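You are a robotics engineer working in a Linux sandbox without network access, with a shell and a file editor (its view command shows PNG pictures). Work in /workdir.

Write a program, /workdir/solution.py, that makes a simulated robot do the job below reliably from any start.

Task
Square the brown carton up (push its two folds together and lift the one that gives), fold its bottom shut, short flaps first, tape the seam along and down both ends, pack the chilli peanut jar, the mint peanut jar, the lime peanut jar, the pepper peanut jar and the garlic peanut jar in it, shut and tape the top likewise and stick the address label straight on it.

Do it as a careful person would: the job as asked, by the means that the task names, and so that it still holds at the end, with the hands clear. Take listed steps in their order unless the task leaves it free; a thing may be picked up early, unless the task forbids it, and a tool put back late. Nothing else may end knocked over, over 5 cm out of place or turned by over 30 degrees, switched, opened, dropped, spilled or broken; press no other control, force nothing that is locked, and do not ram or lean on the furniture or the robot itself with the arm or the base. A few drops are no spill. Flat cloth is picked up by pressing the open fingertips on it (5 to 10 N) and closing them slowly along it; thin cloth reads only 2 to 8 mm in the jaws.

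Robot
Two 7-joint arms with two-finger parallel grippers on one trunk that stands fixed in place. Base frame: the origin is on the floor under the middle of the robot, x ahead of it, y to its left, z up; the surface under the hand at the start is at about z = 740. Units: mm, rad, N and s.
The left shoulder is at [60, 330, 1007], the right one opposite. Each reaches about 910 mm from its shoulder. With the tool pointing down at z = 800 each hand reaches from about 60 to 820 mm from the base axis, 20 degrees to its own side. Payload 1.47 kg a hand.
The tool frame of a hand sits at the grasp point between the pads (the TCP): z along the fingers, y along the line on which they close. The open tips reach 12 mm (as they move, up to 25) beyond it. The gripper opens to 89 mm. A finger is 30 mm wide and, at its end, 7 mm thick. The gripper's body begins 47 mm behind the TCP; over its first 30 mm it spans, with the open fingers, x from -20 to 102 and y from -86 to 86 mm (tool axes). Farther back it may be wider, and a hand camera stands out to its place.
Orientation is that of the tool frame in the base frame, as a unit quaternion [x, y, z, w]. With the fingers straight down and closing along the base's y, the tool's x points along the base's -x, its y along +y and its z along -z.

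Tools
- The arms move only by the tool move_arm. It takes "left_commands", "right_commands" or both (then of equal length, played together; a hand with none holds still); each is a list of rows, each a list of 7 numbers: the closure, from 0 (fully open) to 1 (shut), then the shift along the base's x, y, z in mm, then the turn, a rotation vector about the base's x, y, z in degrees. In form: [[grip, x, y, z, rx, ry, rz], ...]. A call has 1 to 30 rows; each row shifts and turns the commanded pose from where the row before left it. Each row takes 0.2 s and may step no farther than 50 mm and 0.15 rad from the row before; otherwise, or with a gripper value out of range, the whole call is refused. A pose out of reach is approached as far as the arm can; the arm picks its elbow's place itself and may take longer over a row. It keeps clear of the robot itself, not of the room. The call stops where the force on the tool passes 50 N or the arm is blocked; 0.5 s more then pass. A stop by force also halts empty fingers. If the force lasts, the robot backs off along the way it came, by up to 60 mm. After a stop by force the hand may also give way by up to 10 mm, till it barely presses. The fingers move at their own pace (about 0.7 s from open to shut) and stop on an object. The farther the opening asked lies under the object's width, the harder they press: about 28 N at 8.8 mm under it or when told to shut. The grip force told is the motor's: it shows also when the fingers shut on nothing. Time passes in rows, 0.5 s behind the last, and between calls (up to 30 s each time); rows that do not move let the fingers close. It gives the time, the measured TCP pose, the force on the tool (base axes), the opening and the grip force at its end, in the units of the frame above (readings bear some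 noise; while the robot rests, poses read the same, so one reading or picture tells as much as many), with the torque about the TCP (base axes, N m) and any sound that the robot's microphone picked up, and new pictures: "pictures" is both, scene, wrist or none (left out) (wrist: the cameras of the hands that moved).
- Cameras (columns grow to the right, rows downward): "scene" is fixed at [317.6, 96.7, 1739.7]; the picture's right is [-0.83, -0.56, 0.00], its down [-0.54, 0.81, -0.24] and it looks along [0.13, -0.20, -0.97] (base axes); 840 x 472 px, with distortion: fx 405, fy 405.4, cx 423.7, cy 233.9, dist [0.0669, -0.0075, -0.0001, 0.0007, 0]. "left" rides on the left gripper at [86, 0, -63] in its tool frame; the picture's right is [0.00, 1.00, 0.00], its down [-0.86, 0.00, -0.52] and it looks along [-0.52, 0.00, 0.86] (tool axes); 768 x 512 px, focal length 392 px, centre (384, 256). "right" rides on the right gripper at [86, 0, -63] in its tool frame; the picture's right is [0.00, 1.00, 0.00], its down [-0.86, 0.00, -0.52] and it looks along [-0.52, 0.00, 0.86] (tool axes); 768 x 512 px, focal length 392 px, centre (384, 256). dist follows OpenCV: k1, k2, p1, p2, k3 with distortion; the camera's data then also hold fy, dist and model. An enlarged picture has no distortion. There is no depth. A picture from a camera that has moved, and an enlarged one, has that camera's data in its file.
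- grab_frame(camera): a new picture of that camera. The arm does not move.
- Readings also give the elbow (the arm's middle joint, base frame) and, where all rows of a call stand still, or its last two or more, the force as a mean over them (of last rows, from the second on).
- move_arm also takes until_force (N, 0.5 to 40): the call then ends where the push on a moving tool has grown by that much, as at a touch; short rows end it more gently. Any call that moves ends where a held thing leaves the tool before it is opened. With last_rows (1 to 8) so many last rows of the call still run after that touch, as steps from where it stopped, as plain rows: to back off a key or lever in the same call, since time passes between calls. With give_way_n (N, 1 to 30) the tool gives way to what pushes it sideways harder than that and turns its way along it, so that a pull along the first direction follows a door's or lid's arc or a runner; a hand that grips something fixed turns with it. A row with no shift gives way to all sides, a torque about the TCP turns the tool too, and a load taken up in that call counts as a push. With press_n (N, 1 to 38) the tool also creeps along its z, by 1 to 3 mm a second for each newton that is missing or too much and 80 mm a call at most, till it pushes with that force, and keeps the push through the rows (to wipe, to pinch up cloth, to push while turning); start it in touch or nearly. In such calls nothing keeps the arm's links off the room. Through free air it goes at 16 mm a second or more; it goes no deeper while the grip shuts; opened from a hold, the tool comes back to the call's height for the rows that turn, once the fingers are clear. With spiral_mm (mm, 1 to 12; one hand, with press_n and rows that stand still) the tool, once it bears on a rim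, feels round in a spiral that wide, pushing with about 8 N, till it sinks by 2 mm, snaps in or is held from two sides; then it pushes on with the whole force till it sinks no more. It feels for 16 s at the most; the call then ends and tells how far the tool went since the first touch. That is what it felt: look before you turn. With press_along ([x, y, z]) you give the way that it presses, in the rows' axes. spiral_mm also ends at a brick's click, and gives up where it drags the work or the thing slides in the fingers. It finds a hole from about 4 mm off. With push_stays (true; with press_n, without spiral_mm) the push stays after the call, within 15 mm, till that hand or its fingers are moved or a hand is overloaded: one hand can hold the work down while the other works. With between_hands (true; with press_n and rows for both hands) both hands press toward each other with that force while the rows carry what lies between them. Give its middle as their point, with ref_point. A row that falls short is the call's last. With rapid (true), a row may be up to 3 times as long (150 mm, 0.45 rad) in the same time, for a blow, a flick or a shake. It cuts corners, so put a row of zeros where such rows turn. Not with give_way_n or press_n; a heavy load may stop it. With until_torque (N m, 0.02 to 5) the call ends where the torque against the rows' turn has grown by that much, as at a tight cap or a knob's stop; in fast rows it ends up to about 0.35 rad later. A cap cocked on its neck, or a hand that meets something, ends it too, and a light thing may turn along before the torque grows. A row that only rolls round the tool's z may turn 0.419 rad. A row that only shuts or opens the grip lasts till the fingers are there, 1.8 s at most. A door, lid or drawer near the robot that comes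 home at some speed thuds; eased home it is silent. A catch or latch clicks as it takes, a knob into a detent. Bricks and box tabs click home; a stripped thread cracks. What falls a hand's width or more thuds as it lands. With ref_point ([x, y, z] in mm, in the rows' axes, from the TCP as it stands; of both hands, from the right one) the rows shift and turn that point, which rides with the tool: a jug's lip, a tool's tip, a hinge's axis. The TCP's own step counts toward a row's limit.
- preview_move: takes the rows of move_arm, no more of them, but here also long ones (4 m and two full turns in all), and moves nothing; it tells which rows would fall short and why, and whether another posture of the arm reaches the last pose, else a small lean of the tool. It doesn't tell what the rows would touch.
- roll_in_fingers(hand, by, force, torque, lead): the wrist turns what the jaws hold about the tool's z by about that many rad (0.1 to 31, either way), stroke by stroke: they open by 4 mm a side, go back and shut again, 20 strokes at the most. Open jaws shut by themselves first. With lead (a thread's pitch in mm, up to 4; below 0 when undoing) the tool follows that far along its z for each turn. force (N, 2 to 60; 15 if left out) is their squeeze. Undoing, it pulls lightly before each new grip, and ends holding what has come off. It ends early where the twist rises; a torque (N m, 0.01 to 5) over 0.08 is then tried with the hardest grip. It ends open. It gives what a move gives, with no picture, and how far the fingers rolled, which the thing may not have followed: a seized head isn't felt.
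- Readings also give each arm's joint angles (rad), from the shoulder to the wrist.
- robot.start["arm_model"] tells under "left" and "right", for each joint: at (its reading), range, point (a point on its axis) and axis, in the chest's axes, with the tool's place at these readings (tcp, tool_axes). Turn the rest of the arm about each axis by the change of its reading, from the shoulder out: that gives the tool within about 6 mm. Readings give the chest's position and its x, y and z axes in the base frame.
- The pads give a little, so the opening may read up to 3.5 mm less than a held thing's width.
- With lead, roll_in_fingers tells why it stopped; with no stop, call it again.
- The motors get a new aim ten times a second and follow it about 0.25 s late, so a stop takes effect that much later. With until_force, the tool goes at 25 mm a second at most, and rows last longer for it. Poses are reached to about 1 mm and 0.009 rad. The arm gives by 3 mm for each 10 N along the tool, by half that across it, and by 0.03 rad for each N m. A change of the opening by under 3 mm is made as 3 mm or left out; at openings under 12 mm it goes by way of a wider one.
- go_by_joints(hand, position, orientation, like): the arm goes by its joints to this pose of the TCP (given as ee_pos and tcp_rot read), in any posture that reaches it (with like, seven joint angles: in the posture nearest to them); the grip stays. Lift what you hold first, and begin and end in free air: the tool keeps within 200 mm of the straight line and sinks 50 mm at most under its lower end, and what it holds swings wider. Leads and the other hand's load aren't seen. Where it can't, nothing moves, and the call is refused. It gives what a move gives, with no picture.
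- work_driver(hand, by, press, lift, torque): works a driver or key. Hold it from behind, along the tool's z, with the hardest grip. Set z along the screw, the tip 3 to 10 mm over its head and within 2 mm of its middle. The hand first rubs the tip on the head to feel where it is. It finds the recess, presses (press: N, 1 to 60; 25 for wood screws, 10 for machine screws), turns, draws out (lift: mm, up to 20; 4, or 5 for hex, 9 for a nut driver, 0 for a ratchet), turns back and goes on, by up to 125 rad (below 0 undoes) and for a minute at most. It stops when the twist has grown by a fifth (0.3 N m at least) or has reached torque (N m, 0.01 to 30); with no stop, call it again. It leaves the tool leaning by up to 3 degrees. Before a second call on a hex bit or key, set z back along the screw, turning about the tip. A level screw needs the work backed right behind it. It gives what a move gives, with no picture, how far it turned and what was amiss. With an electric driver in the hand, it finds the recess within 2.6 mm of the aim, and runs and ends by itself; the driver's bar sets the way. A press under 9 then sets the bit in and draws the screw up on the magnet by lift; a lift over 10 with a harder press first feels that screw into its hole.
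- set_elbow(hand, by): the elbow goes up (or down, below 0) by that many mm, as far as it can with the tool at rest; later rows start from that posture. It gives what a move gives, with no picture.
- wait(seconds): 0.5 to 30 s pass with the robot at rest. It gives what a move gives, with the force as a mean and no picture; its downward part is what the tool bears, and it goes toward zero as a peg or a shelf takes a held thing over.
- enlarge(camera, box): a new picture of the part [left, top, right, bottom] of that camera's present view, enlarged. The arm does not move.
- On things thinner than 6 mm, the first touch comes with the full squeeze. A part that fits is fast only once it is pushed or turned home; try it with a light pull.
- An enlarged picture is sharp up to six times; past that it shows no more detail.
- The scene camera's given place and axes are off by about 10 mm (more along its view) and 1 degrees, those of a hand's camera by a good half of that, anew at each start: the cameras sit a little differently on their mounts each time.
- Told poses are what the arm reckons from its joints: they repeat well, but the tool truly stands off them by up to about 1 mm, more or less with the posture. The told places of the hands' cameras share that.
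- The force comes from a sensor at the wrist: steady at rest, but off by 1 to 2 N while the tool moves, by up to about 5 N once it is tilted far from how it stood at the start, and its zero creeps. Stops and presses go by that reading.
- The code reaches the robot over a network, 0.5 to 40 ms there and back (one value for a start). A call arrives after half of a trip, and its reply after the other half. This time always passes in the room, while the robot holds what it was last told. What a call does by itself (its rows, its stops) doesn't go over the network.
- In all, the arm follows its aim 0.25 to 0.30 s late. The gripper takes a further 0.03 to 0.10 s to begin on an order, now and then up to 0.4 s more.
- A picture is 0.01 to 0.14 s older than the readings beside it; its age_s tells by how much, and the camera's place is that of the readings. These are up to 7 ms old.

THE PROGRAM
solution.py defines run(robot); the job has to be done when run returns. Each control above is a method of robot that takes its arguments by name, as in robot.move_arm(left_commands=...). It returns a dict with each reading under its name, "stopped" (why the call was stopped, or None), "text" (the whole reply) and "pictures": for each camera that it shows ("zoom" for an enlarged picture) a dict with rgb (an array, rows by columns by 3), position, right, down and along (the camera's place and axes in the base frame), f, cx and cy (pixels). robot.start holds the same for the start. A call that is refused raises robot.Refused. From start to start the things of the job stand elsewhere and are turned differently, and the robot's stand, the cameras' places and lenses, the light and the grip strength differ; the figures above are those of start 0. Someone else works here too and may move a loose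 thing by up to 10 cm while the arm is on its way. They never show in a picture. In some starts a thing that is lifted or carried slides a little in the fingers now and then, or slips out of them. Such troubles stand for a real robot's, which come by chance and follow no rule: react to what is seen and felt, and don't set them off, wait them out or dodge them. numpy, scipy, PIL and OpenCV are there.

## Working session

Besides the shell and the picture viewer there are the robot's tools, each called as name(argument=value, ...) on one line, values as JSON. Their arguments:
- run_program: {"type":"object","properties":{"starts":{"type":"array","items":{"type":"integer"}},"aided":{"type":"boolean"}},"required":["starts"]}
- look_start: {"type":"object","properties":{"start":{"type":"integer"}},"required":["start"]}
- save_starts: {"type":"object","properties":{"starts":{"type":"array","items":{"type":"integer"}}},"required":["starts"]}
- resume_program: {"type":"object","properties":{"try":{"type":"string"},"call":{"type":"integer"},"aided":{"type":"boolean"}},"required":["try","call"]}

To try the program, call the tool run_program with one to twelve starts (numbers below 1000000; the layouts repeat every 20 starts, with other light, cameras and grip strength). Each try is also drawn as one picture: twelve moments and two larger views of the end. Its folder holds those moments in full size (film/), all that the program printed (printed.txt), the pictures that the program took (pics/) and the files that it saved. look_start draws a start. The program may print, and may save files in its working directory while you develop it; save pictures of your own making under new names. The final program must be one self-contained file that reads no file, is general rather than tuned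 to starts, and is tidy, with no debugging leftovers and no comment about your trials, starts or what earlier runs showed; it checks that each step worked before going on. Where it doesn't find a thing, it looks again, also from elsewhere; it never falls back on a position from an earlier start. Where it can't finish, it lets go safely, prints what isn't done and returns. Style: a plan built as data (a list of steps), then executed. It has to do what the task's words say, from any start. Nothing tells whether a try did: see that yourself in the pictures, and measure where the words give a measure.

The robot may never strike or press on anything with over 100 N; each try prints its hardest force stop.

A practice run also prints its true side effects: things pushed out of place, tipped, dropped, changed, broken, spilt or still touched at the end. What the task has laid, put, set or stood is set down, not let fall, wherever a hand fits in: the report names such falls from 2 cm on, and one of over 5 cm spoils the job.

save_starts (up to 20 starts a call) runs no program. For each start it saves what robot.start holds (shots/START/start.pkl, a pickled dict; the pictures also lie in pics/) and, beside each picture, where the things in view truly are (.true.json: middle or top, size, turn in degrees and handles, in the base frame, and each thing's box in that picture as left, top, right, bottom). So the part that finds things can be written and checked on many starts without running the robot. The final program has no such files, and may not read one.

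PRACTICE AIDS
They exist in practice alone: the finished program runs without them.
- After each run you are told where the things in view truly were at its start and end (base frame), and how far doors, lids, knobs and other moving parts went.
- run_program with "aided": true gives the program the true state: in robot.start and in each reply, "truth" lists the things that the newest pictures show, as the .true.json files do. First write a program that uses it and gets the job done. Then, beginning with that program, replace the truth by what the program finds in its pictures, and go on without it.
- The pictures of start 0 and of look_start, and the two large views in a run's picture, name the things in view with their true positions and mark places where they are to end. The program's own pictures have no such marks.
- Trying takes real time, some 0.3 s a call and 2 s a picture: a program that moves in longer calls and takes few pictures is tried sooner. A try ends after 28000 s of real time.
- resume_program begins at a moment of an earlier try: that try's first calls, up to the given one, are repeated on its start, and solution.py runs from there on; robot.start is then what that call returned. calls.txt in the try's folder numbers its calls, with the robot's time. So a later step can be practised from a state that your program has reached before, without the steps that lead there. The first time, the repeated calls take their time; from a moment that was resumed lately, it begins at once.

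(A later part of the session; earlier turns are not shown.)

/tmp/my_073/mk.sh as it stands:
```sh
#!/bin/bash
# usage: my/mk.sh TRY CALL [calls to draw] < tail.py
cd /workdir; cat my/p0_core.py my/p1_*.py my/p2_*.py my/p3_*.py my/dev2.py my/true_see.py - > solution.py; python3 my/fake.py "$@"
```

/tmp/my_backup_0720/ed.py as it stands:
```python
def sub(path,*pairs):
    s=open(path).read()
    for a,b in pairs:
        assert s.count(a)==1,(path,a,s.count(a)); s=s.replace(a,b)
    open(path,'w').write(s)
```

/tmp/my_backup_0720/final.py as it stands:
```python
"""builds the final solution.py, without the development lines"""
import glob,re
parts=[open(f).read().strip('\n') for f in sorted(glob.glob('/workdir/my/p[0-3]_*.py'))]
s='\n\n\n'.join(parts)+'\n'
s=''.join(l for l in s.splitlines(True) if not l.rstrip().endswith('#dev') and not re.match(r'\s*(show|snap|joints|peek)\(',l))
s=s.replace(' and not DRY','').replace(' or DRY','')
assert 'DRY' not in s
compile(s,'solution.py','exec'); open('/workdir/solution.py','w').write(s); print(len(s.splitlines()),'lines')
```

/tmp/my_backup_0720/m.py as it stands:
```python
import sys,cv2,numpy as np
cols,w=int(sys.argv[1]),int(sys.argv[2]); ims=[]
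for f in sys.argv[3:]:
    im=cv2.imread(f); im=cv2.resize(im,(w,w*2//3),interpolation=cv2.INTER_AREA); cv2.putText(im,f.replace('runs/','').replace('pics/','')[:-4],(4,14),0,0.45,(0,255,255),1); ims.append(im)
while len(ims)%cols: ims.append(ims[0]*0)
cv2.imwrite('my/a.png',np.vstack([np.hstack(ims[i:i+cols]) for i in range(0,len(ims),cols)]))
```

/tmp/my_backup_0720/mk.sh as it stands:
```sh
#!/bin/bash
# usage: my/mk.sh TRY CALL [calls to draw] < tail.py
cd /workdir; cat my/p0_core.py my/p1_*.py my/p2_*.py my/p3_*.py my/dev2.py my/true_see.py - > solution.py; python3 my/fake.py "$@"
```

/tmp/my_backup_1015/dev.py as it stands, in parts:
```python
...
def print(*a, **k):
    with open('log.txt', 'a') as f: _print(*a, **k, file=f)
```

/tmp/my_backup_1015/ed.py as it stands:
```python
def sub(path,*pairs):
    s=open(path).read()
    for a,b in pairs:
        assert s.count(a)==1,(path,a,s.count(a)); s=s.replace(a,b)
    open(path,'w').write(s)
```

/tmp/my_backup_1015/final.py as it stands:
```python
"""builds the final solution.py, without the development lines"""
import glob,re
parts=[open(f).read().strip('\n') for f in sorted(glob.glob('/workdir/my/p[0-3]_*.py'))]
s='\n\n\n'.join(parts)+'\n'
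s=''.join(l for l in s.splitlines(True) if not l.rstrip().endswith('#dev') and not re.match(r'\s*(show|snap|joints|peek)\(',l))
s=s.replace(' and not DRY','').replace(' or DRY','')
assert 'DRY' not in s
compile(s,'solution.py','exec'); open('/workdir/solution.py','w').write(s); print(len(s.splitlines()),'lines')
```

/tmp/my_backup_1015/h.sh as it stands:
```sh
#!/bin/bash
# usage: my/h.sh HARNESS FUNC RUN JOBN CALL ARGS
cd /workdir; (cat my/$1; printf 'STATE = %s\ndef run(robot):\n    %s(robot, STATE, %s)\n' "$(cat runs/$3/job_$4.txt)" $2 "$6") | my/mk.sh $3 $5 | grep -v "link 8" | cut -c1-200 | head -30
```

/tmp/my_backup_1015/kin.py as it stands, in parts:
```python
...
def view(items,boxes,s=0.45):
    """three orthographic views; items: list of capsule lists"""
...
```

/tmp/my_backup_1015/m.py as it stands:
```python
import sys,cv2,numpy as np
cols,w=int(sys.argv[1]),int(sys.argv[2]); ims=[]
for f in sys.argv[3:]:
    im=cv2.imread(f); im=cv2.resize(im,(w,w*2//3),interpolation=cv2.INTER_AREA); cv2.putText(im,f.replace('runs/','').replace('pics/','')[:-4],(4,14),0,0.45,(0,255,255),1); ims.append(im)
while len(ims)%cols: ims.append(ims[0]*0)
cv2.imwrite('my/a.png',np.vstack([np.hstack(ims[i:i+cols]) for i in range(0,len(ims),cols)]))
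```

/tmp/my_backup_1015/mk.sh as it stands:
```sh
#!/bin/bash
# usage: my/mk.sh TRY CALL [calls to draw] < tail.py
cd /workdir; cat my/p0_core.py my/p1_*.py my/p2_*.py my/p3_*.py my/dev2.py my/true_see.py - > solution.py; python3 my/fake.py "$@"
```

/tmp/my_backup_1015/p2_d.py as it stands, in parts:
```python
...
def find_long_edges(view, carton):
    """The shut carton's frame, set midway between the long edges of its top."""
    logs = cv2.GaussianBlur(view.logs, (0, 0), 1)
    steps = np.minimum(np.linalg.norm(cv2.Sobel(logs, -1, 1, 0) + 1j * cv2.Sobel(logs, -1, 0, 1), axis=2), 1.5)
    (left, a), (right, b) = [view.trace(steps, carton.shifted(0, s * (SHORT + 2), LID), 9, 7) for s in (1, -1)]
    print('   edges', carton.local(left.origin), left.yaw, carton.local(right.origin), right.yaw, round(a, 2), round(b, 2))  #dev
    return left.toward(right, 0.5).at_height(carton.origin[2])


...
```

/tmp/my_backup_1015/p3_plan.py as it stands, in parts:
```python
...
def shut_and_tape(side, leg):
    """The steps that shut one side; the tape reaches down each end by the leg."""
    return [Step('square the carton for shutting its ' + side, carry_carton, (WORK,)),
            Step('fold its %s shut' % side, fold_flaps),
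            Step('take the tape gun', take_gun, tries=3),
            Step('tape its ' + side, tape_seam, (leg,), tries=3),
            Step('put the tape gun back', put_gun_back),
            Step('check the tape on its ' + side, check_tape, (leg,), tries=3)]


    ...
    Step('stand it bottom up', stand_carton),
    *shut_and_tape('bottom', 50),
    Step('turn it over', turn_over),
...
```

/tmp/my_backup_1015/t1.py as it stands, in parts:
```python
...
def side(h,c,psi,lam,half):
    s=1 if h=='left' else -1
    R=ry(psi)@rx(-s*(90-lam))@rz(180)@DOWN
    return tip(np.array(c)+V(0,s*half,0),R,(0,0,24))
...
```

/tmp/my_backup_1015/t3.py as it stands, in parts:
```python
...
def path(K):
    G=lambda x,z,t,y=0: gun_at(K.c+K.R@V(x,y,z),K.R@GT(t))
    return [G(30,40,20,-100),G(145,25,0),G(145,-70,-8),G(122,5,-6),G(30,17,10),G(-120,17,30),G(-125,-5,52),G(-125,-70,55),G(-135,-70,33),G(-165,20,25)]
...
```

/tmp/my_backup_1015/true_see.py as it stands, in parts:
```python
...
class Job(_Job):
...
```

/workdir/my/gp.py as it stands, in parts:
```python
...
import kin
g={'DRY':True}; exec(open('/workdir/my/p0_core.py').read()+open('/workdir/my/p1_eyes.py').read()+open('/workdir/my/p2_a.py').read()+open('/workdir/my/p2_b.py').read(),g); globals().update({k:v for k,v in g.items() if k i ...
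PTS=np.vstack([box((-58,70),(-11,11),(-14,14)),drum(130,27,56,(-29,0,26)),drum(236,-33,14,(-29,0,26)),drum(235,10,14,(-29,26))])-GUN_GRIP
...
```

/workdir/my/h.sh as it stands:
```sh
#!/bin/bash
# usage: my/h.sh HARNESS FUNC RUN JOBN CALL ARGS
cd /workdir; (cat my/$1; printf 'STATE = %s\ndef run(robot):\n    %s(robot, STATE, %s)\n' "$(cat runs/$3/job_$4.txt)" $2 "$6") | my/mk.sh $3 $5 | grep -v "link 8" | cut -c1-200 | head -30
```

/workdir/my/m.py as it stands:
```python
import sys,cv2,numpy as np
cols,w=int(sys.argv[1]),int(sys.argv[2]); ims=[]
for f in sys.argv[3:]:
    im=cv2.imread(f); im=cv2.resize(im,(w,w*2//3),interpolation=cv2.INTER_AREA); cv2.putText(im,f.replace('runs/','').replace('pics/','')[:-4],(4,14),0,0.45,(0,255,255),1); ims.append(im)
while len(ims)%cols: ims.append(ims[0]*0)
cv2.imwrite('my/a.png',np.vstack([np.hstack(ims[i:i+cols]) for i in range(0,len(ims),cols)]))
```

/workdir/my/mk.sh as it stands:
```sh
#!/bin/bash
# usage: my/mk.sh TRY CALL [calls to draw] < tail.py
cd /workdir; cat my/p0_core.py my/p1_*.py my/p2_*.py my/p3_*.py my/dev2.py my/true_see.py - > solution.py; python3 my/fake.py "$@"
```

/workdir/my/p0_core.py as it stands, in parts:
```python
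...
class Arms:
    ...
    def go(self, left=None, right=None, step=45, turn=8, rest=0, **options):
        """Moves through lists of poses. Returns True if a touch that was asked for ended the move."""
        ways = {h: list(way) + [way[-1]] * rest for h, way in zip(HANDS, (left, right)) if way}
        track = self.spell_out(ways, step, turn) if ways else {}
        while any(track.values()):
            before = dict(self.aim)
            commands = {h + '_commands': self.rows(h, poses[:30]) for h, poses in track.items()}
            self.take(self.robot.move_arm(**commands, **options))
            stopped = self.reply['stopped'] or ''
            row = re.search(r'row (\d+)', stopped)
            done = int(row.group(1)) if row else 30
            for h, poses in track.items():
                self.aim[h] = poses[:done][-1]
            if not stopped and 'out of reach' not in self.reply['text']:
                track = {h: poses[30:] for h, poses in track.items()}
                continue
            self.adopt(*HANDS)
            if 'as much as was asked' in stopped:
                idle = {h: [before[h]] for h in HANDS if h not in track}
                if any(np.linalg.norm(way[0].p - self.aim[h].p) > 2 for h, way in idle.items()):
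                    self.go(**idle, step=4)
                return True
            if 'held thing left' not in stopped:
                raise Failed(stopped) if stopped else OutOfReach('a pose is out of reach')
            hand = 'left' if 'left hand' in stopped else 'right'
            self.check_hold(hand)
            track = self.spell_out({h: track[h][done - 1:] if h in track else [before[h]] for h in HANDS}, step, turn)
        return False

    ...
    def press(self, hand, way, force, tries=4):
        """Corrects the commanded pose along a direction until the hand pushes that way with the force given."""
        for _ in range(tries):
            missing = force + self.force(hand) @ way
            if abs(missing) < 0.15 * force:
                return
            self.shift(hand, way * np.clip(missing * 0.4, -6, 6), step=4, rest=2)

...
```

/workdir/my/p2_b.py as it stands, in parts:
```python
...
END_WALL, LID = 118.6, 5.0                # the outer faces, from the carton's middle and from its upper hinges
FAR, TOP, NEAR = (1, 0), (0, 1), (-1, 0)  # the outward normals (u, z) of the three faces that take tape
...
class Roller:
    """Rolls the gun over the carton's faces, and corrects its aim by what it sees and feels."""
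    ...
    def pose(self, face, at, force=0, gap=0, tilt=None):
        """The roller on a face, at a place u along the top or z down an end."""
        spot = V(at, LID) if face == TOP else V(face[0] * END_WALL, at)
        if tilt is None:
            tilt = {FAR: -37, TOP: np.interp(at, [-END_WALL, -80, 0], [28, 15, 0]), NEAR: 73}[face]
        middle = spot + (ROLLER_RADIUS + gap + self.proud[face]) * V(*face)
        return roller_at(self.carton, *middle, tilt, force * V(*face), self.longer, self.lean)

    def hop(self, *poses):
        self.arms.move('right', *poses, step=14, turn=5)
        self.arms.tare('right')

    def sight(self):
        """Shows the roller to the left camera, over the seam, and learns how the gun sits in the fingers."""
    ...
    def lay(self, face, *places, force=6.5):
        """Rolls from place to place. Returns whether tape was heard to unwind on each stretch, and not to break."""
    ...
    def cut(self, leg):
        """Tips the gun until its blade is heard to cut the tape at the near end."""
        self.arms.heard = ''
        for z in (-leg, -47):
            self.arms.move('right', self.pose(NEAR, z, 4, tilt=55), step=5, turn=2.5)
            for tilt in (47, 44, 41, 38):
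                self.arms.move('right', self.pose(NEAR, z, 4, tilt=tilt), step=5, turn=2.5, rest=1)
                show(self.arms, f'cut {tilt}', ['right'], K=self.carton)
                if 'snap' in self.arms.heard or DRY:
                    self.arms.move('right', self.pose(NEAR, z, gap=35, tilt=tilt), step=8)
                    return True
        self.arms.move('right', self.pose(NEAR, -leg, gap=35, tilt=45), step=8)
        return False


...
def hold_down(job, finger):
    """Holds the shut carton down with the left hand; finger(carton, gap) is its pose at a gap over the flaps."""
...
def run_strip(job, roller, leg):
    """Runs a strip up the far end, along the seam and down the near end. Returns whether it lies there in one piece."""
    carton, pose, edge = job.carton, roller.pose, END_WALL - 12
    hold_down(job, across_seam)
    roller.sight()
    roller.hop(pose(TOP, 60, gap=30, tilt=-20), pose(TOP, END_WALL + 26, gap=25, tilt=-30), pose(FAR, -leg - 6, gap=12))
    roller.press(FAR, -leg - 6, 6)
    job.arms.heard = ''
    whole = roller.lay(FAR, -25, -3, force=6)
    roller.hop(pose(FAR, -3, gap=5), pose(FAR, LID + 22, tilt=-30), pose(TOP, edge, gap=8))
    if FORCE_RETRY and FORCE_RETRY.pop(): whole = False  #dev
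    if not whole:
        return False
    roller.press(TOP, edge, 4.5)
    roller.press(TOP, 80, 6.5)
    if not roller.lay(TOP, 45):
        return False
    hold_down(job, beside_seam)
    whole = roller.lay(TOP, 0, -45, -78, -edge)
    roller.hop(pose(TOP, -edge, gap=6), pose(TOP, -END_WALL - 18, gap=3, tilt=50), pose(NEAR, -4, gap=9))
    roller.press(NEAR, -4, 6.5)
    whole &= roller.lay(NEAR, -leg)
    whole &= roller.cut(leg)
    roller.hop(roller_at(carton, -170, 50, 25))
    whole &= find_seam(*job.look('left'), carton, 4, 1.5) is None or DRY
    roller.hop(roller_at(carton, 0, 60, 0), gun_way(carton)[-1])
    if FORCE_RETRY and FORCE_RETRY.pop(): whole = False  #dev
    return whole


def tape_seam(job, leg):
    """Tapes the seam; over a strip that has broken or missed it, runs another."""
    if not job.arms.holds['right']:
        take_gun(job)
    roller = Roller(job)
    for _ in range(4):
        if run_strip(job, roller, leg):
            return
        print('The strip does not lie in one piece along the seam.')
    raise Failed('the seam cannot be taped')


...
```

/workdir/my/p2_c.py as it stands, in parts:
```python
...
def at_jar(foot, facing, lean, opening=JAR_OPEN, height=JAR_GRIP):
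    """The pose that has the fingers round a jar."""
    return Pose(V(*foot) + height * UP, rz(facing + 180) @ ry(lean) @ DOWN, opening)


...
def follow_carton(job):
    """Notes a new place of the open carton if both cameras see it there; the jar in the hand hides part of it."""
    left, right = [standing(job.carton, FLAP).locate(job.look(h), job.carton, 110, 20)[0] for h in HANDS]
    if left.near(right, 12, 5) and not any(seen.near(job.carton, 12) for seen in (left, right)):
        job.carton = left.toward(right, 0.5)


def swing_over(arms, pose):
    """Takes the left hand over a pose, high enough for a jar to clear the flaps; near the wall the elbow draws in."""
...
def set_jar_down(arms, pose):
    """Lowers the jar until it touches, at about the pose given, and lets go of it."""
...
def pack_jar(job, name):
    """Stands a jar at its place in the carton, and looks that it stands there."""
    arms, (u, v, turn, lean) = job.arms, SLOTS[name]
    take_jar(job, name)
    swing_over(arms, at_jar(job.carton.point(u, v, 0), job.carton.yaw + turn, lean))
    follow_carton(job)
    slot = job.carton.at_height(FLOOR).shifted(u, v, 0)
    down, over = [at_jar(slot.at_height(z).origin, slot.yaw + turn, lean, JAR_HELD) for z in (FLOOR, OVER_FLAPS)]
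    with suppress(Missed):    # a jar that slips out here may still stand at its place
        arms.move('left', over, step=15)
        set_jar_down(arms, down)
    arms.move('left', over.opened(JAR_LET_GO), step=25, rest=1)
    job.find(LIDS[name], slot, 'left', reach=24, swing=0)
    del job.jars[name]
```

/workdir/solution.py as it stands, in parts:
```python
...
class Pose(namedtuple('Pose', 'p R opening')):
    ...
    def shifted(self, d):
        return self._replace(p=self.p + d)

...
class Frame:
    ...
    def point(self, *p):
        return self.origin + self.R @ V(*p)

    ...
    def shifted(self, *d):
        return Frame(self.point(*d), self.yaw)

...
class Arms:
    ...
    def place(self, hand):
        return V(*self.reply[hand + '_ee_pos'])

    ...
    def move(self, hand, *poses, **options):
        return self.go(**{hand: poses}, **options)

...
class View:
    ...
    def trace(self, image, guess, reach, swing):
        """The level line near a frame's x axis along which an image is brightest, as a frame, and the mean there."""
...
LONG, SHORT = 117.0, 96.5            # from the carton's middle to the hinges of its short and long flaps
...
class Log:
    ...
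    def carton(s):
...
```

View /workdir/my/a.png

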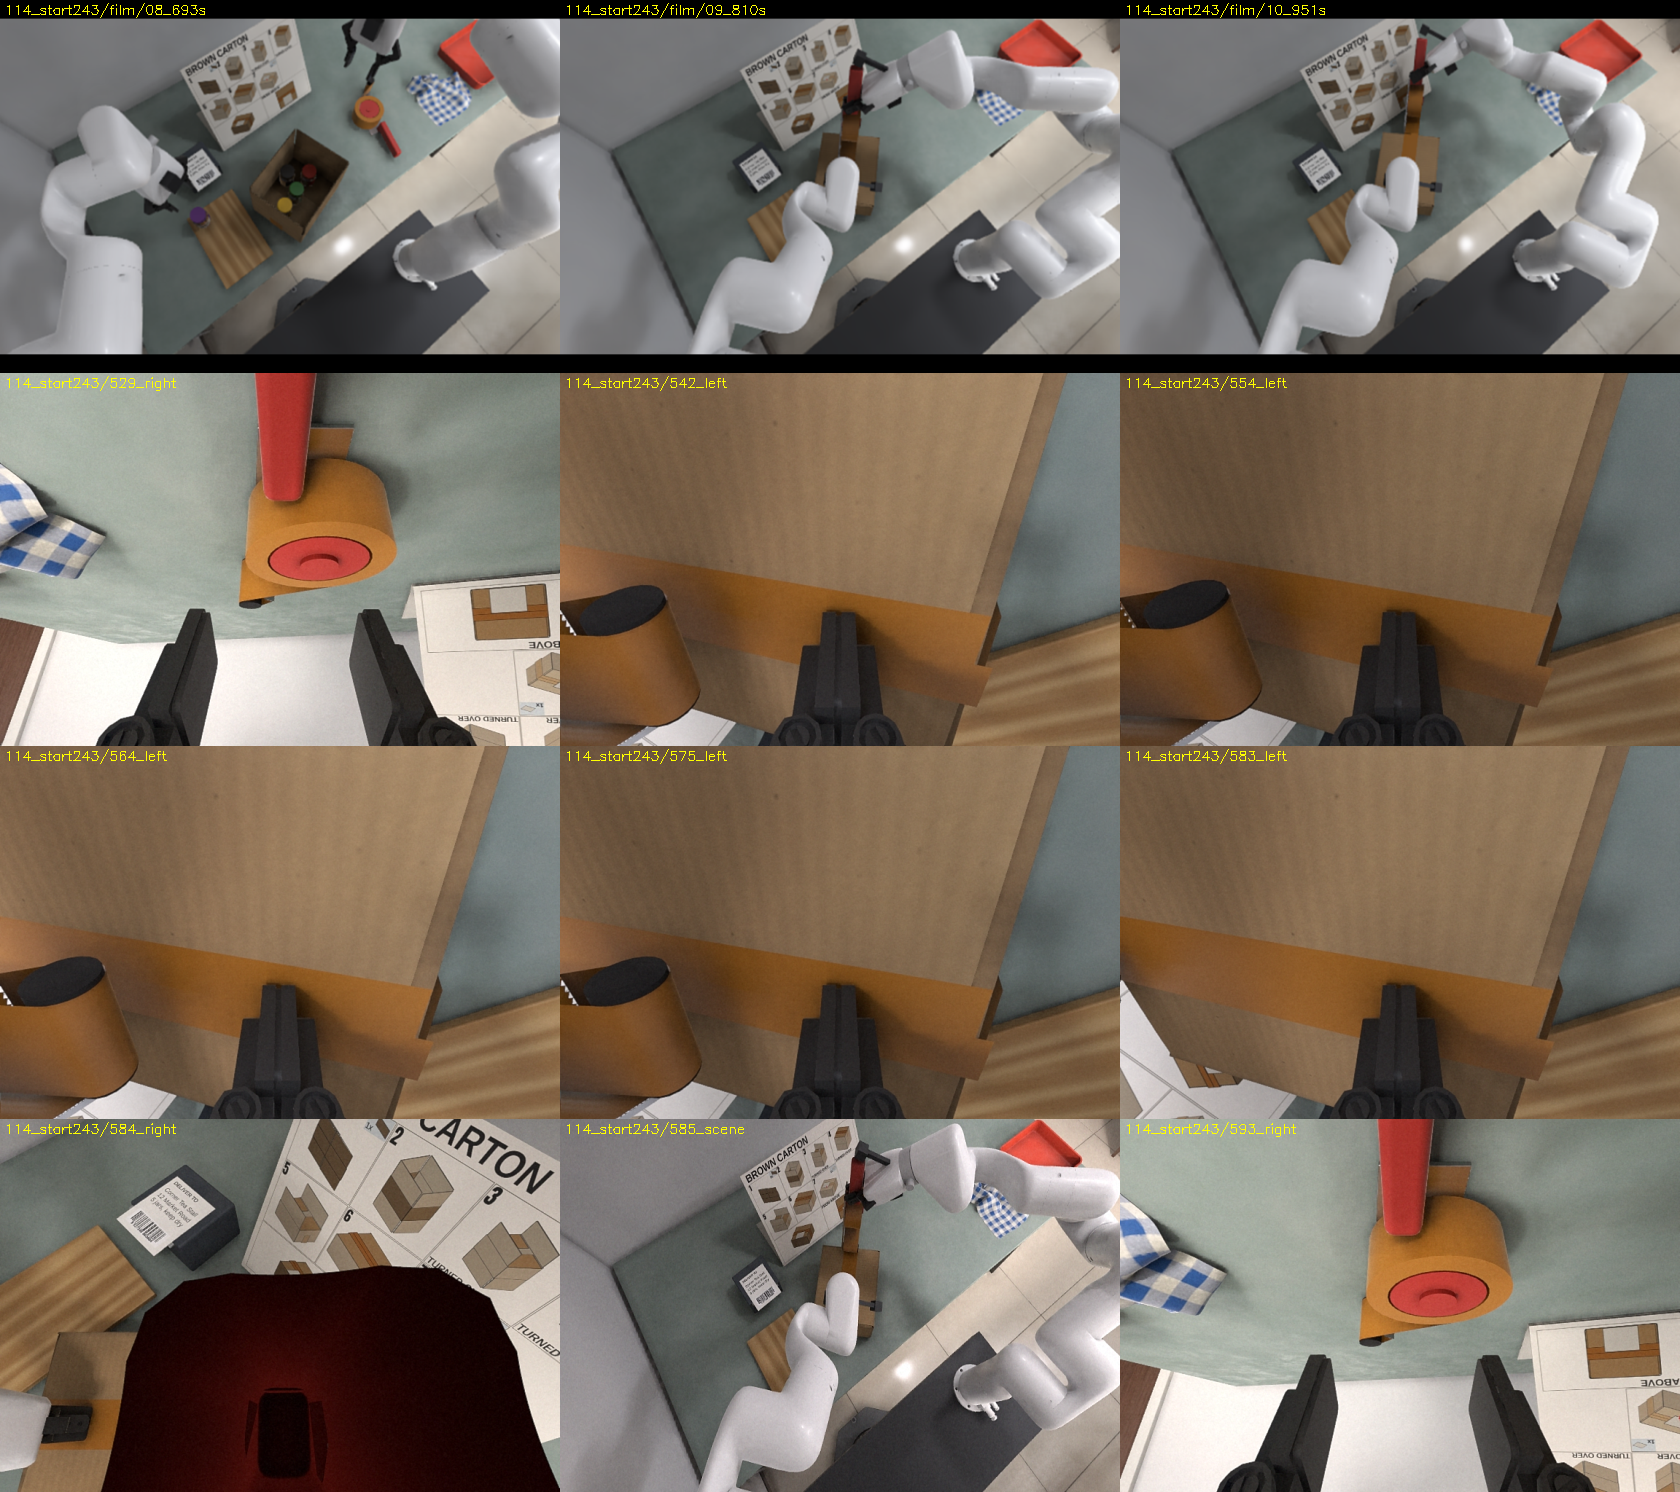

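```bash
cd /workdir && grep "^== 5 \|Trying" runs/093_start236/log.txt | cut -c1-60; cat > my/taph.py <<'EOF'
def snaptest(robot, state, zs):
    job = Job(robot, state=state); arms = job.arms
    roller = Roller(job); pose = roller.pose
    hold_down(job, across_seam)
    roller.sight()
    for z in zs:
        roller.hop(pose(TOP, 60, gap=30, tilt=-20), pose(TOP, END_WALL + 26, gap=25, tilt=-30), pose(FAR, z, gap=12))
        arms.heard = ''
        roller.press(FAR, z, 6); a = arms.heard; arms.heard = ''
        roller.lay(FAR, -25, -3, force=6)
        print('TEST', z, '|', a.split(), '|', arms.heard.split())
        roller.hop(pose(FAR, -3, gap=5), pose(FAR, LID + 22, tilt=-30), pose(TOP, END_WALL - 12, gap=8))
        roller.hop(pose(TOP, 60, gap=40, tilt=-20), pose(TOP, 5, gap=18, tilt=-15))
EOF
n=$(grep "^== 5 " runs/093_start236/log.txt | tail -1 | awk '{print $7}'); echo $n; my/h.sh taph.py snaptest 093_start236 $n $n "[-40,-50,-38,-47,-42,-45,-40,-54,-43,-36]"
```

```text
== 5 take the tape gun 104 t 206 [0.31, 0.25, 0.56, 1.88, -0
== 5 take the tape gun 354 t 652 [0.5, 0.37, 0.34, 1.97, -0.
354
dry ok 93 calls 156 s {'left': array([ 0.5,  0.4,  0.3,  2. , -0.2,  0.6, -1.4]), 'right': array([-0.1, -0.1,  0.1,  2.2,  1.1,  0.9, -1.4])}
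```

resume_program(try="093_start236", call=354, aided=true)

```text
start 236: the program ran to its end; ended at 850 s after 93 calls; force stops 0; side effects: carton back top is still touched; carton front top is still touched; tape gun is still touched; picture: runs/115_start236/film.png
truly, at the start (base frame, mm): brown carton middle [475.0, -125.0, 742.0], turned -90.0 degrees; chilli peanut jar middle [373.0, 166.0, 788.0], turned -99.0 degrees; brown carton inside top [430.0, -125.0, 838.0], turned -90.0 degrees; mint peanut jar middle [419.0, 74.0, 788.0], turned -90.0 degrees; lime peanut jar middle [465.0, 166.0, 788.0], turned -81.0 degrees; pepper peanut jar middle [511.0, 74.0, 788.0], turned -99.0 degrees; garlic peanut jar middle [557.0, 166.0, 788.0], turned -90.0 degrees; address label middle [669.0, 85.0, 815.0], turned -90.0 degrees; brown carton left wall middle [475.0, -105.0, 749.0], turned to 2.0 degrees (shut 90.0, open 0.0); brown carton left bottom flap middle [380.0, -105.0, 749.0], turned to 0.0 degrees (shut 90.0, open 0.0); brown carton front bottom flap middle [376.0, -125.0, 742.0], turned to 0.0 degrees (shut 90.0, open 0.0); brown carton left top flap middle [570.0, -105.0, 749.0], turned to 0.0 degrees (shut 90.0, open 0.0); brown carton front top flap middle [574.0, -125.0, 742.0], turned to 0.0 degrees (shut 90.0, open 0.0); brown carton back wall middle [475.0, -315.0, 752.0], turned to 178.0 degrees (shut 90.0, open 0.0); brown carton back bottom flap middle [376.0, -315.0, 752.0], turned to 0.0 degrees (shut 90.0, open 0.0); brown carton back top flap middle [574.0, -315.0, 752.0], turned to 0.0 degrees (shut 90.0, open 0.0)
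truly, at the end (base frame, mm): brown carton middle [446.0, -220.0, 792.0], turned 136.0 degrees; address label middle [669.0, 85.0, 815.0], turned -90.0 degrees; brown carton right top flap middle [462.0, -100.0, 839.0], turned to 90.0 degrees (shut 90.0, open 0.0); brown carton back top flap middle [542.0, -111.0, 843.0], turned to 90.2 degrees (shut 90.0, open 0.0); red tape gun middle [576.0, -213.0, 996.0], turned 137.0 degrees; brown carton front top flap middle [479.0, -186.0, 843.0], turned to 90.2 degrees (shut 90.0, open 0.0); brown carton right wall middle [427.0, -67.0, 792.0], turned to 88.0 degrees (shut 90.0, open 0.0); brown carton left top flap middle [559.0, -197.0, 839.0], turned to 90.0 degrees (shut 90.0, open 0.0); brown carton back wall middle [575.0, -77.0, 792.0], turned to 92.0 degrees (shut 90.0, open 0.0); jar board middle [465.0, 120.0, 745.0], turned -90.0 degrees; label feeder middle [695.0, 85.0, 777.0], turned -90.0 degrees; leaflet middle [845.0, -220.0, 873.0], turned -90.0 degrees
truly, parts that move: brown carton left wall turns from 90 (shut) to 0 (open) degrees: 2 at the start, 2 to 128.2 on the way, 88 at the end; brown carton left bottom flap turns from 90 (shut) to 0 (open) degrees: 0 at the start, 0 to 90 on the way, 89.8 at the end; brown carton front bottom flap turns from 90 (shut) to 0 (open) degrees: 0 at the start, -5.7 to 90.3 on the way, 90 at the end; brown carton left top flap turns from 90 (shut) to 0 (open) degrees: 0 at the start, -0.4 to 90.6 on the way, 90 at the end; brown carton front top flap turns from 90 (shut) to 0 (open) degrees: 0 at the start, -0.6 to 90.3 on the way, 90.2 at the end; brown carton back wall turns from 90 (shut) to 0 (open) degrees: 178 at the start, 51.8 to 178 on the way, 92 at the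 end; brown carton back bottom flap turns from 90 (shut) to 0 (open) degrees: 0 at the start, -5.4 to 90.3 on the way, 90 at the end; brown carton back top flap turns from 90 (shut) to 0 (open) degrees: 0 at the start, -0.8 to 90.3 on the way, 90.2 at the end
```

```bash
cd /workdir && grep "TEST\|roller 0\|roller 1\|FAILED" runs/115_start236/log.txt | cut -c1-150
```

```text
   roller 0.96 aside 4.2 longer 1.3
TEST -40 | ['rip'] | ['rip', 'rip']
TEST -50 | ['rip'] | ['snap,', 'rip', 'rip']
TEST -38 | ['rip'] | ['rip', 'rip']
TEST -47 | ['rip'] | ['snap,', 'rip', 'rip']
TEST -42 | ['rip'] | ['rip', 'rip']
TEST -45 | ['rip'] | ['rip', 'rip']
TEST -40 | ['rip'] | ['rip', 'rip']
TEST -54 | ['rip'] | ['snap,', 'rip', 'rip']
TEST -43 | ['rip'] | ['rip', 'rip']
TEST -36 | ['rip'] | ['rip', 'rip']
```

```bash
cd /workdir && python3 - <<'EOF'
import glob,re,collections
c=collections.Counter()
for f in glob.glob('runs/0[789]*/log.txt')+glob.glob('runs/11*/log.txt'):
    s=''.join('c' if re.match(r'\[\d+\] cut ',l) else '' if 'move_arm' in l else ('T' if ' at -38 ' in l else 'B' if ' at -50 ' in l else ' ') for l in open(f))
    for m in re.finditer('[TB]c+',s): c[m.group()]+=1
print(c)
exec(open('/workdir/my/ed.py').read())
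sub('my/p2_b.py',
("pose(FAR, -leg - 6, gap=12))\n    roller.press(FAR, -leg - 6, 6)","pose(FAR, -leg - 2, gap=12))\n    roller.press(FAR, -leg - 2, 6)"),
("""    for _ in range(4):
        if run_strip(job, roller, leg):""","""    for shorter in (0, 2, 4, 6):
        if run_strip(job, roller, leg - shorter):"""),
("for z in (-leg, -47):","for z in (-leg, -leg - 5):"))
sub('my/p3_plan.py',
('''"""The steps that shut one side; the tape reaches down each end by the leg."""''',
 '''"""The steps that shut one side. The tape reaches down each end by the leg; the top's stays above the middle."""'''),
("shut_and_tape('bottom', 50)","shut_and_tape('bottom', 50)"))
EOF
grep -h -A3 "cut 4[147]\|cut 38" runs/114_start237/log.txt | cut -c1-160 | head -20
```

```text
Counter({'Tcc': 42, 'Bcc': 38, 'Bccc': 18, 'Tccc': 1})
[139] cut 47 r p[-239.6    0.8  110.2] F[-4.   0.2 -0.1] w22.3
   [140 move_arm] heard: snap
[140] cut 44 r p[-231.4    0.9  116.1] F[-5.1  0.9 -0.1] w22.3
   seam [ 0.  -2.   3.5] 1.0 0.014
== 6 tape its bottom 147 t 288 [0.03, 0.75, 0.67, 1.27, 0.3, 1.37, -1.81] [-0.22, 0.43, -0.15, 1.32, 1.16, 1.44, -1.1]
[151] gun down r p[ 452.5 -553.7  771.9] F[ 0.3 -1.   1.1] w22.1
--
[206] cut 47 r p[-239.9    0.6  111.5] F[-4.8  0.4  0.3] w22.3
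[207] cut 44 r p[-231.7    0.2  116.9] F[-5.6 -0.1  0.5] w22.3
   [208 move_arm] heard: snap
[208] cut 41 r p[-223.4    0.6  123.3] F[-6.8  0.6  1.2] w22.3
   seam [-0.  -4.   3.5] 0.5 0.012
[219] gun down r p[ 453.2 -553.4  772.7] F[-0.7 -0.5  1.6] w22.1
[222] see tape gun [ 408.3 -554.1  769. ] 0.0 fit 0.90 moved 1 err [-2.7 -1.1  0. ] 0.0 1.1s
--
[448] cut 47 r p[-242.5    0.   124.4] F[-4.3 -0.2  0.1] w22.3
   [449 move_arm] heard: snap
[449] cut 44 r p[-234.    -1.   130.3] F[-4.7  0.5 -1.2] w22.3
   seam [ 0.  -2.5  3.5] 1.0 0.014
== 20 tape its top 456 t 871 [0.07, 0.82, 0.57, 1.38, 0.34, 1.22, -1.93] [-0.17, 0.5, -0.18, 1.46, 1.22, 1.35, -1.29]
```

```bash
cd /workdir && ls runs/00[1-3]*/pics/*.png | head -30; find runs -name "*zoom*.png" | head
```

```text
runs/002_start15/pics/002_zoom.png
runs/002_start15/pics/003_left.png
runs/003_start15/pics/016_scene.png
runs/002_start15/pics/002_zoom.png
```

```bash
cd /workdir && python3 my/m.py 2 800 runs/002_start15/pics/002_zoom.png runs/002_start15/pics/003_left.png
```

```text
(no output)
```

View /workdir/my/a.png

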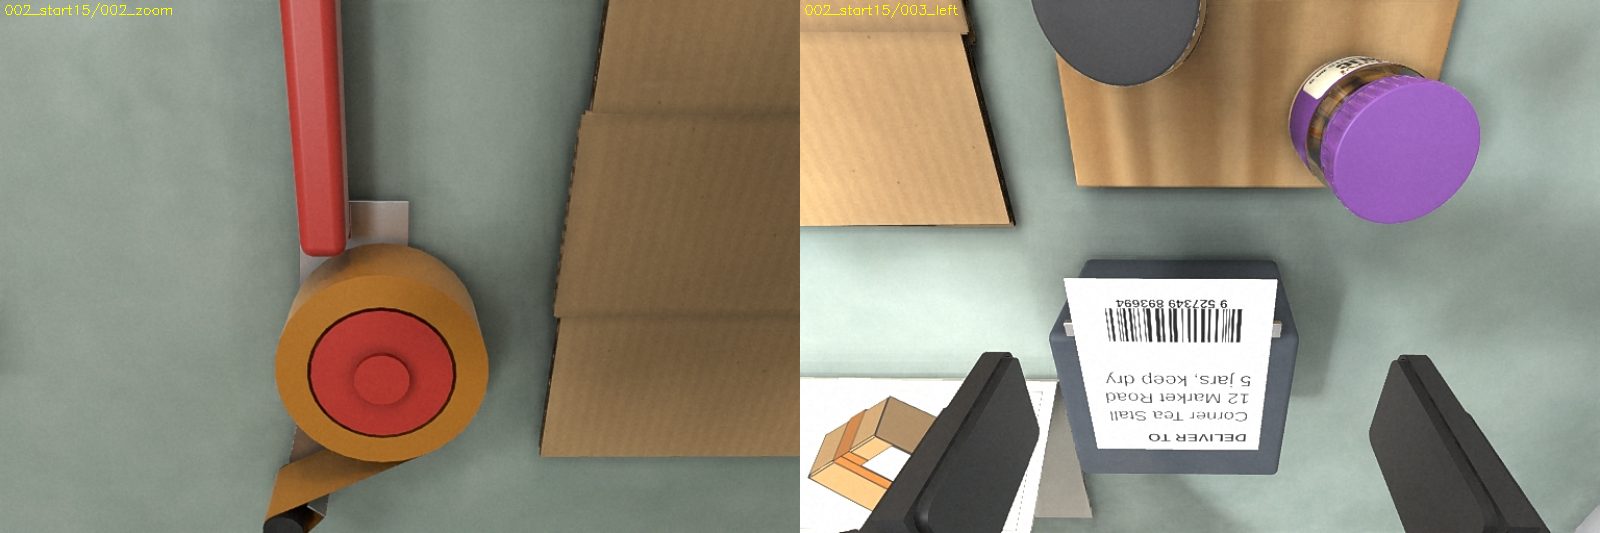

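```bash
cd /workdir && python3 - <<'EOF'
import glob,re,json,os
for f in sorted(glob.glob('runs/*/log.txt')):
    L=open(f).read().splitlines()
    d=os.path.dirname(f)
    for i,l in enumerate(L):
        if 'held thing left' in l and 'left hand' in l and '[' in l[:5]:
            n=int(re.search(r'\[(\d+)',l).group(1))
            prev=[x for x in L[max(0,i-6):i] if 'lifted' in x]
            if not prev: continue
            n0=int(re.search(r'\[(\d+)',prev[-1]).group(1))
            nxt=[x for x in L[i:i+8] if re.search(r'see \w+ jar',x)]
            print(d[5:],n-n0,l.strip()[:75],'|',re.sub(r'.*fit','fit',nxt[0])[:50] if nxt else '')
EOF
for r in 087_start100 087_start108 087_start109 107_start110 107_start111; do echo $r; cat runs/$r/printed.txt; done
```

```text
061_start16 1 [37 move_arm] heard: thud | stopped in row 9 (left hand): the held thing le | 
071_start33 2 [221 go_by_joints] heard: thud | stopped (left hand): the held thing left t | fit 0.85 moved 6 err [1. 0. 0.] 0.0 0.0s
071_start33 1 [260 move_arm] heard: thud | stopped in row 7 (left hand): the held thing l | fit 0.00 moved 156 err [ -22. -431.   22.] 0.0 0.0
072_start46 1 [247 move_arm] heard: thud | stopped in row 6 (left hand): the held thing l | fit 0.81 moved 1 err [1. 1. 0.] 0.0 0.0s
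073_start16 1 [263 move_arm] heard: thud | stopped in row 7 (left hand): the held thing l | fit 0.61 moved 2 err [-2.  1.  0.] 0.0 0.0s
073_start42 1 [255 move_arm] heard: thud | stopped in row 7 (left hand): the held thing l | fit 0.30 moved 116 err [37. 59. 12.] 0.0 0.0s
074_start45 3 [31 move_arm] heard: thud | stopped in row 11 (left hand): the held thing l | 
075_start45 2 [33 go_by_joints] heard: thud | stopped (left hand): the held thing left th | fit 0.78 moved 0 err [-2. -1.  0.] 0.0 0.0s
076_start45 3 [39 move_arm] heard: thud | stopped in row 13 (left hand): the held thing l | fit 0.00 moved 156 err [-348. -271.   22.] 0.0 0.0
076_start45 1 [391 move_arm] stopped in row 4 (left hand): the held thing left the tool | fit 0.02 moved 116 err [57. 15. 22.] 0.0 0.0s
079_start25 1 [206 move_arm] heard: thud | stopped in row 7 (left hand): the held thing l | fit 0.69 moved 2 err [-1.  0.  0.] 0.0 0.0s
079_start29 1 [221 move_arm] heard: thud | stopped in row 7 (left hand): the held thing l | fit 0.85 moved 4 err [ 2. -1.  0.] 0.0 0.0s
079_start41 2 [286 go_by_joints] heard: thud | stopped (left hand): the held thing left t | fit 0.82 moved 1 err [ 2. -1.  0.] 0.0 0.0s
084_start19 1 [230 move_arm] heard: thud | stopped in row 6 (left hand): the held thing l | fit 0.68 moved 1 err [-3.  1.  0.] 0.0 0.1s
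084_start25 1 [226 move_arm] stopped in row 5 (left hand): the held thing left the tool | fit 0.69 moved 2 err [-1.  0.  0.] 0.0 0.0s
084_start25 1 [289 move_arm] heard: thud | stopped in row 7 (left hand): the held thing l | fit 0.84 moved 2 err [ 1. -1.  0.] 0.0 0.1s
093_start208 2 [275 go_by_joints] heard: thud | stopped (left hand): the held thing left t | fit 0.69 moved 19 err [-2.  1.  0.] 0.0 0.0s
093_start208 1 [309 move_arm] heard: thud | stopped in row 7 (left hand): the held thing l | fit 0.00 moved 156 err [-223. -119.   22.] 0.0 0.0
093_start237 1 [241 move_arm] stopped in row 5 (left hand): the held thing left the tool | fit 0.83 moved 0 err [1. 0. 0.] 0.0 0.0s
108_start208 1 [9 move_arm] heard: thud | stopped in row 7 (left hand): the held thing lef | fit 0.82 moved 1 err [0. 0. 0.] 0.0 0.1s
109_start208 1 [6 move_arm] heard: thud | stopped in row 7 (left hand): the held thing lef | 
109_start208 1 [59 move_arm] heard: thud | stopped in row 8 (left hand): the held thing le | fit 0.11 moved 83 err [22. -6. 17.] 0.0 0.1s
111_start208 2 [13 go_by_joints] heard: thud | stopped (left hand): the held thing left th | fit 0.00 moved 156 err [ -86. -307.   22.] 0.0 0.0
087_start100
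Trying again: the lime jar has slipped out of the fingers.
The carton is packed, taped and labelled.
087_start108
Trying again: the tape gun has slipped out of the fingers.
Trying again: the mint jar is not between the fingers.
Trying again: the pepper jar has slipped out of the fingers.
Trying again: the pepper jar has slipped out of the fingers.
Trying again: the tape gun has slipped out of the fingers.
The carton is packed, taped and labelled.
087_start109
Trying again: the lime jar has slipped out of the fingers.
The carton is packed, taped and labelled.
107_start110
Trying again: the pepper jar has slipped out of the fingers.
Trying again: the tape gun has slipped out of the fingers.
The carton is packed, taped and labelled.
107_start111
Trying again: the chilli jar has slipped out of the fingers.
Trying again: the mint jar is not between the fingers.
Trying again: the mint jar has slipped out of the fingers.
Trying again: the tape gun has slipped out of the fingers.
Trying again: the tape gun has slipped out of the fingers.
The carton is packed, taped and labelled.
```

```bash
cd /workdir && python3 - <<'EOF'
exec(open('/workdir/my/ed.py').read())
sub('my/p2_c.py',
("""    swing_over(arms, at_jar(job.carton.point(u, v, 0), job.carton.yaw + turn, lean))
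    follow_carton(job)
""","""    aim = at_jar(job.carton.point(u, v, 0), job.carton.yaw + turn, lean)
    try:
        swing_over(arms, aim)
    except Missed:    # a jar that slips out over its place may still stand there
        if np.hypot(*(arms.place('left') - aim.p)[:2]) > 40:
            raise
    follow_carton(job)
"""),
("""    with suppress(Missed):    # a jar that slips out here may still stand at its place
        arms.move('left', over, step=15)
        set_jar_down(arms, down)
""","""    if arms.holds['left']:
        with suppress(Missed):
            arms.move('left', over, step=15)
            set_jar_down(arms, down)
"""))
EOF
for L in 15 10 12; do my/mk.sh $L 0 < /dev/null | grep -v "link 8" | grep -v "pair\|row 0$" | cut -c1-120 | tr '\n' ';'; echo; done; python3 my/final.py; awk 'length>120{print FILENAME": "FNR}' solution.py; diff /tmp/solution_107.py solution.py; python3 - <<'EOF'
import ast,collections
src=open('/workdir/solution.py').read(); t=ast.parse(src)
loads=collections.Counter(n.id for n in ast.walk(t) if isinstance(n,ast.Name) and isinstance(n.ctx,ast.Load))
attrs=collections.Counter(n.attr for n in ast.walk(t) if isinstance(n,ast.Attribute))
stores={n.id for n in ast.walk(t) if isinstance(n,ast.Name) and isinstance(n.ctx,ast.Store)}
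defs={n.name for n in ast.walk(t) if isinstance(n,(ast.FunctionDef,ast.ClassDef))}
imps={(a.asname or a.name) for n in ast.walk(t) if isinstance(n,(ast.Import,ast.ImportFrom)) for a in n.names}
args={n.arg for n in ast.walk(t) if isinstance(n,ast.arg)}|{n.name for n in ast.walk(t) if isinstance(n,ast.ExceptHandler)}
import builtins
print('unused',[x for x in stores|defs|imps if not loads[x] and not attrs[x]])
print('undefined',[x for x in loads if x not in stores|defs|imps|args and not hasattr(builtins,x)])
for f in ast.walk(t):
    if isinstance(f,ast.FunctionDef):
        l={n.id for n in ast.walk(f) if isinstance(n,ast.Name) and isinstance(n.ctx,ast.Load)}
        u=({n.id for n in ast.walk(f) if isinstance(n,ast.Name) and isinstance(n.ctx,ast.Store)}|{a.arg for a in f.args.args})-l-{'_'}
        if u: print(f.name,u)
EOF
```

```text
call 1 swing left: wall 6;call 165 swing left: sink 8;call 199 swing left: line -5;call 200 swing right: sink 17;call 395: right self 12.55 row 12;call 396: right self 4.56 row 5;call 398: right self 13.88 row 2;call 412 swing left: sink 10;dry ok 464 calls 739 s {'left': array([-0. , -0. ,  0.4,  2.6, -0.9, -0.4,  2.2]), 'right': array([ 0.2, -0. ,  0.1,  2.;
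call 1 swing left: wall 1;call 165 swing left: sink 8;call 199 swing left: line -5;call 200 swing right: sink 17;call 395: right self 12.55 row 12;call 396: right self 4.56 row 5;call 398: right self 13.89 row 2;call 412 swing left: sink 10;call 417 swing left: sink -1;dry ok 464 calls 740 s {'left': array([-0.1, -0. ,  0.5,  2.6, -0.9, -0.4,  2.2]), 'right': array([ 0.2, -0. ,  0.1,  2.;
call 1 swing left: wall 1;call 165 swing left: sink 8;call 199 swing left: line -5;call 200 swing right: sink 17;call 395: right self 12.55 row 12;call 396: right self 4.56 row 5;call 398: right self 13.88 row 2;call 412 swing left: sink 10;dry ok 464 calls 739 s {'left': array([ 0.1, -0. ,  0.2,  2.6, -0.9, -0.4,  2.2]), 'right': array([ 0.2, -0. ,  0.1,  2.;
1714 lines
98a99,101
>     def wrist(self):
>         return self.p - WRIST * self.R[:, 2]
> 
1174c1177
<         for z in (-leg, -47):
---
>         for z in (-leg, -leg - 5):
1208,1209c1211,1212
<     roller.hop(pose(TOP, 60, gap=30, tilt=-20), pose(TOP, END_WALL + 26, gap=25, tilt=-30), pose(FAR, -leg - 6, gap=12))
<     roller.press(FAR, -leg - 6, 6)
---
>     roller.hop(pose(TOP, 60, gap=30, tilt=-20), pose(TOP, END_WALL + 26, gap=25, tilt=-30), pose(FAR, -leg - 2, gap=12))
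>     roller.press(FAR, -leg - 2, 6)
1236,1237c1239,1240
<     for _ in range(4):
<         if run_strip(job, roller, leg):
---
>     for shorter in (0, 2, 4, 6):
>         if run_strip(job, roller, leg - shorter):
1338c1341,1342
<     return min(*gaps, *gaps_to_jars(job, points, name), SIDE_WALL - 10 - points[:, 1].max(), 14)
---
>     gaps += [SIDE_WALL - 10 - points[:, 1].max(), SIDE_WALL - 110 - pose.wrist()[1]]
>     return min(*gaps, *gaps_to_jars(job, points, name), 14)
1360,1361c1364,1365
<     elbow, roll = np.interp(y, (200, 320), (0, -0.5)), np.radians(wrap(facing - bearing('left', pose.p)))
<     posture = POSTURES['over jars'] + V(0, 0, elbow, 0, 0, 0, roll)
---
>     elbow = np.interp(max(y, pose.wrist()[1]), (200, 320), (0, -0.5))
>     posture = POSTURES['over jars'] + V(0, 0, elbow, 0, 0, 0, np.radians(wrap(facing - bearing('left', pose.p))))
1407c1411
<         axis = on_side(jar, JAR_RADIUS, offset, 0)
---
>         axis = on_side(Frame(jar.origin, wrap(jar.yaw, 180)), JAR_RADIUS, offset, 0)
1415c1419
<     pose = max((astride(*how) for how in product((0, -18, 18), (0, 25, -25))),
---
>     pose = max((astride(*how) for how in product((0, -18, 18), (0, 12, -12, 24, -24))),
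1417a1422
>     swing_over(arms, pose.shifted(way))
1430c1435
<         wrist = pose.p - WRIST * pose.R[:, 2] - SHOULDERS['left']
---
>         wrist = pose.wrist() - SHOULDERS['left']
1503c1508,1513
<     swing_over(arms, at_jar(job.carton.point(u, v, 0), job.carton.yaw + turn, lean))
---
>     aim = at_jar(job.carton.point(u, v, 0), job.carton.yaw + turn, lean)
>     try:
>         swing_over(arms, aim)
>     except Missed:    # a jar that slips out over its place may still stand there
>         if np.hypot(*(arms.place('left') - aim.p)[:2]) > 40:
>             raise
1507,1509c1517,1520
<     with suppress(Missed):    # a jar that slips out here may still stand at its place
<         arms.move('left', over, step=15)
<         set_jar_down(arms, down)
---
>     if arms.holds['left']:
>         with suppress(Missed):
>             arms.move('left', over, step=15)
>             set_jar_down(arms, down)
1634c1645
<     """The steps that shut one side; the tape reaches down each end by the leg."""
---
>     """The steps that shut one side. The tape reaches down each end by the leg; the top's stays above the middle."""
unused ['run', '_', '__init__']
undefined []
find_long_edges {'a', 'b'}
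locate {'swing'}
over_folds {'flat'}
```

```bash
cd /workdir && python3 - <<'EOF'
exec(open('/workdir/my/ed.py').read())
s=open('my/p2_d.py').read()
s=''.join(l for l in s.splitlines(True) if "print('   edges'" not in l)
s=s.replace("(left, a), (right, b) = [view.trace(steps, carton.shifted(0, s * (SHORT + 2), LID), 9, 7) for s in (1, -1)]","left, right = [view.trace(steps, carton.shifted(0, s * (SHORT + 2), LID), 9, 7)[0] for s in (1, -1)]")
open('my/p2_d.py','w').write(s)
EOF
python3 my/final.py; grep -n -A6 "^def find_long_edges" solution.py; grep -n "open(\|FORCE\|#dev\|truth" solution.py
```

```text
1714 lines
1546:def find_long_edges(view, carton):
1547-    """The shut carton's frame, set midway between the long edges of its top."""
1548-    logs = cv2.GaussianBlur(view.logs, (0, 0), 1)
1549-    steps = np.minimum(np.linalg.norm(cv2.Sobel(logs, -1, 1, 0) + 1j * cv2.Sobel(logs, -1, 0, 1), axis=2), 1.5)
1550-    left, right = [view.trace(steps, carton.shifted(0, s * (SHORT + 2), LID), 9, 7)[0] for s in (1, -1)]
1551-    return left.toward(right, 0.5).at_height(carton.origin[2])
1552-
```

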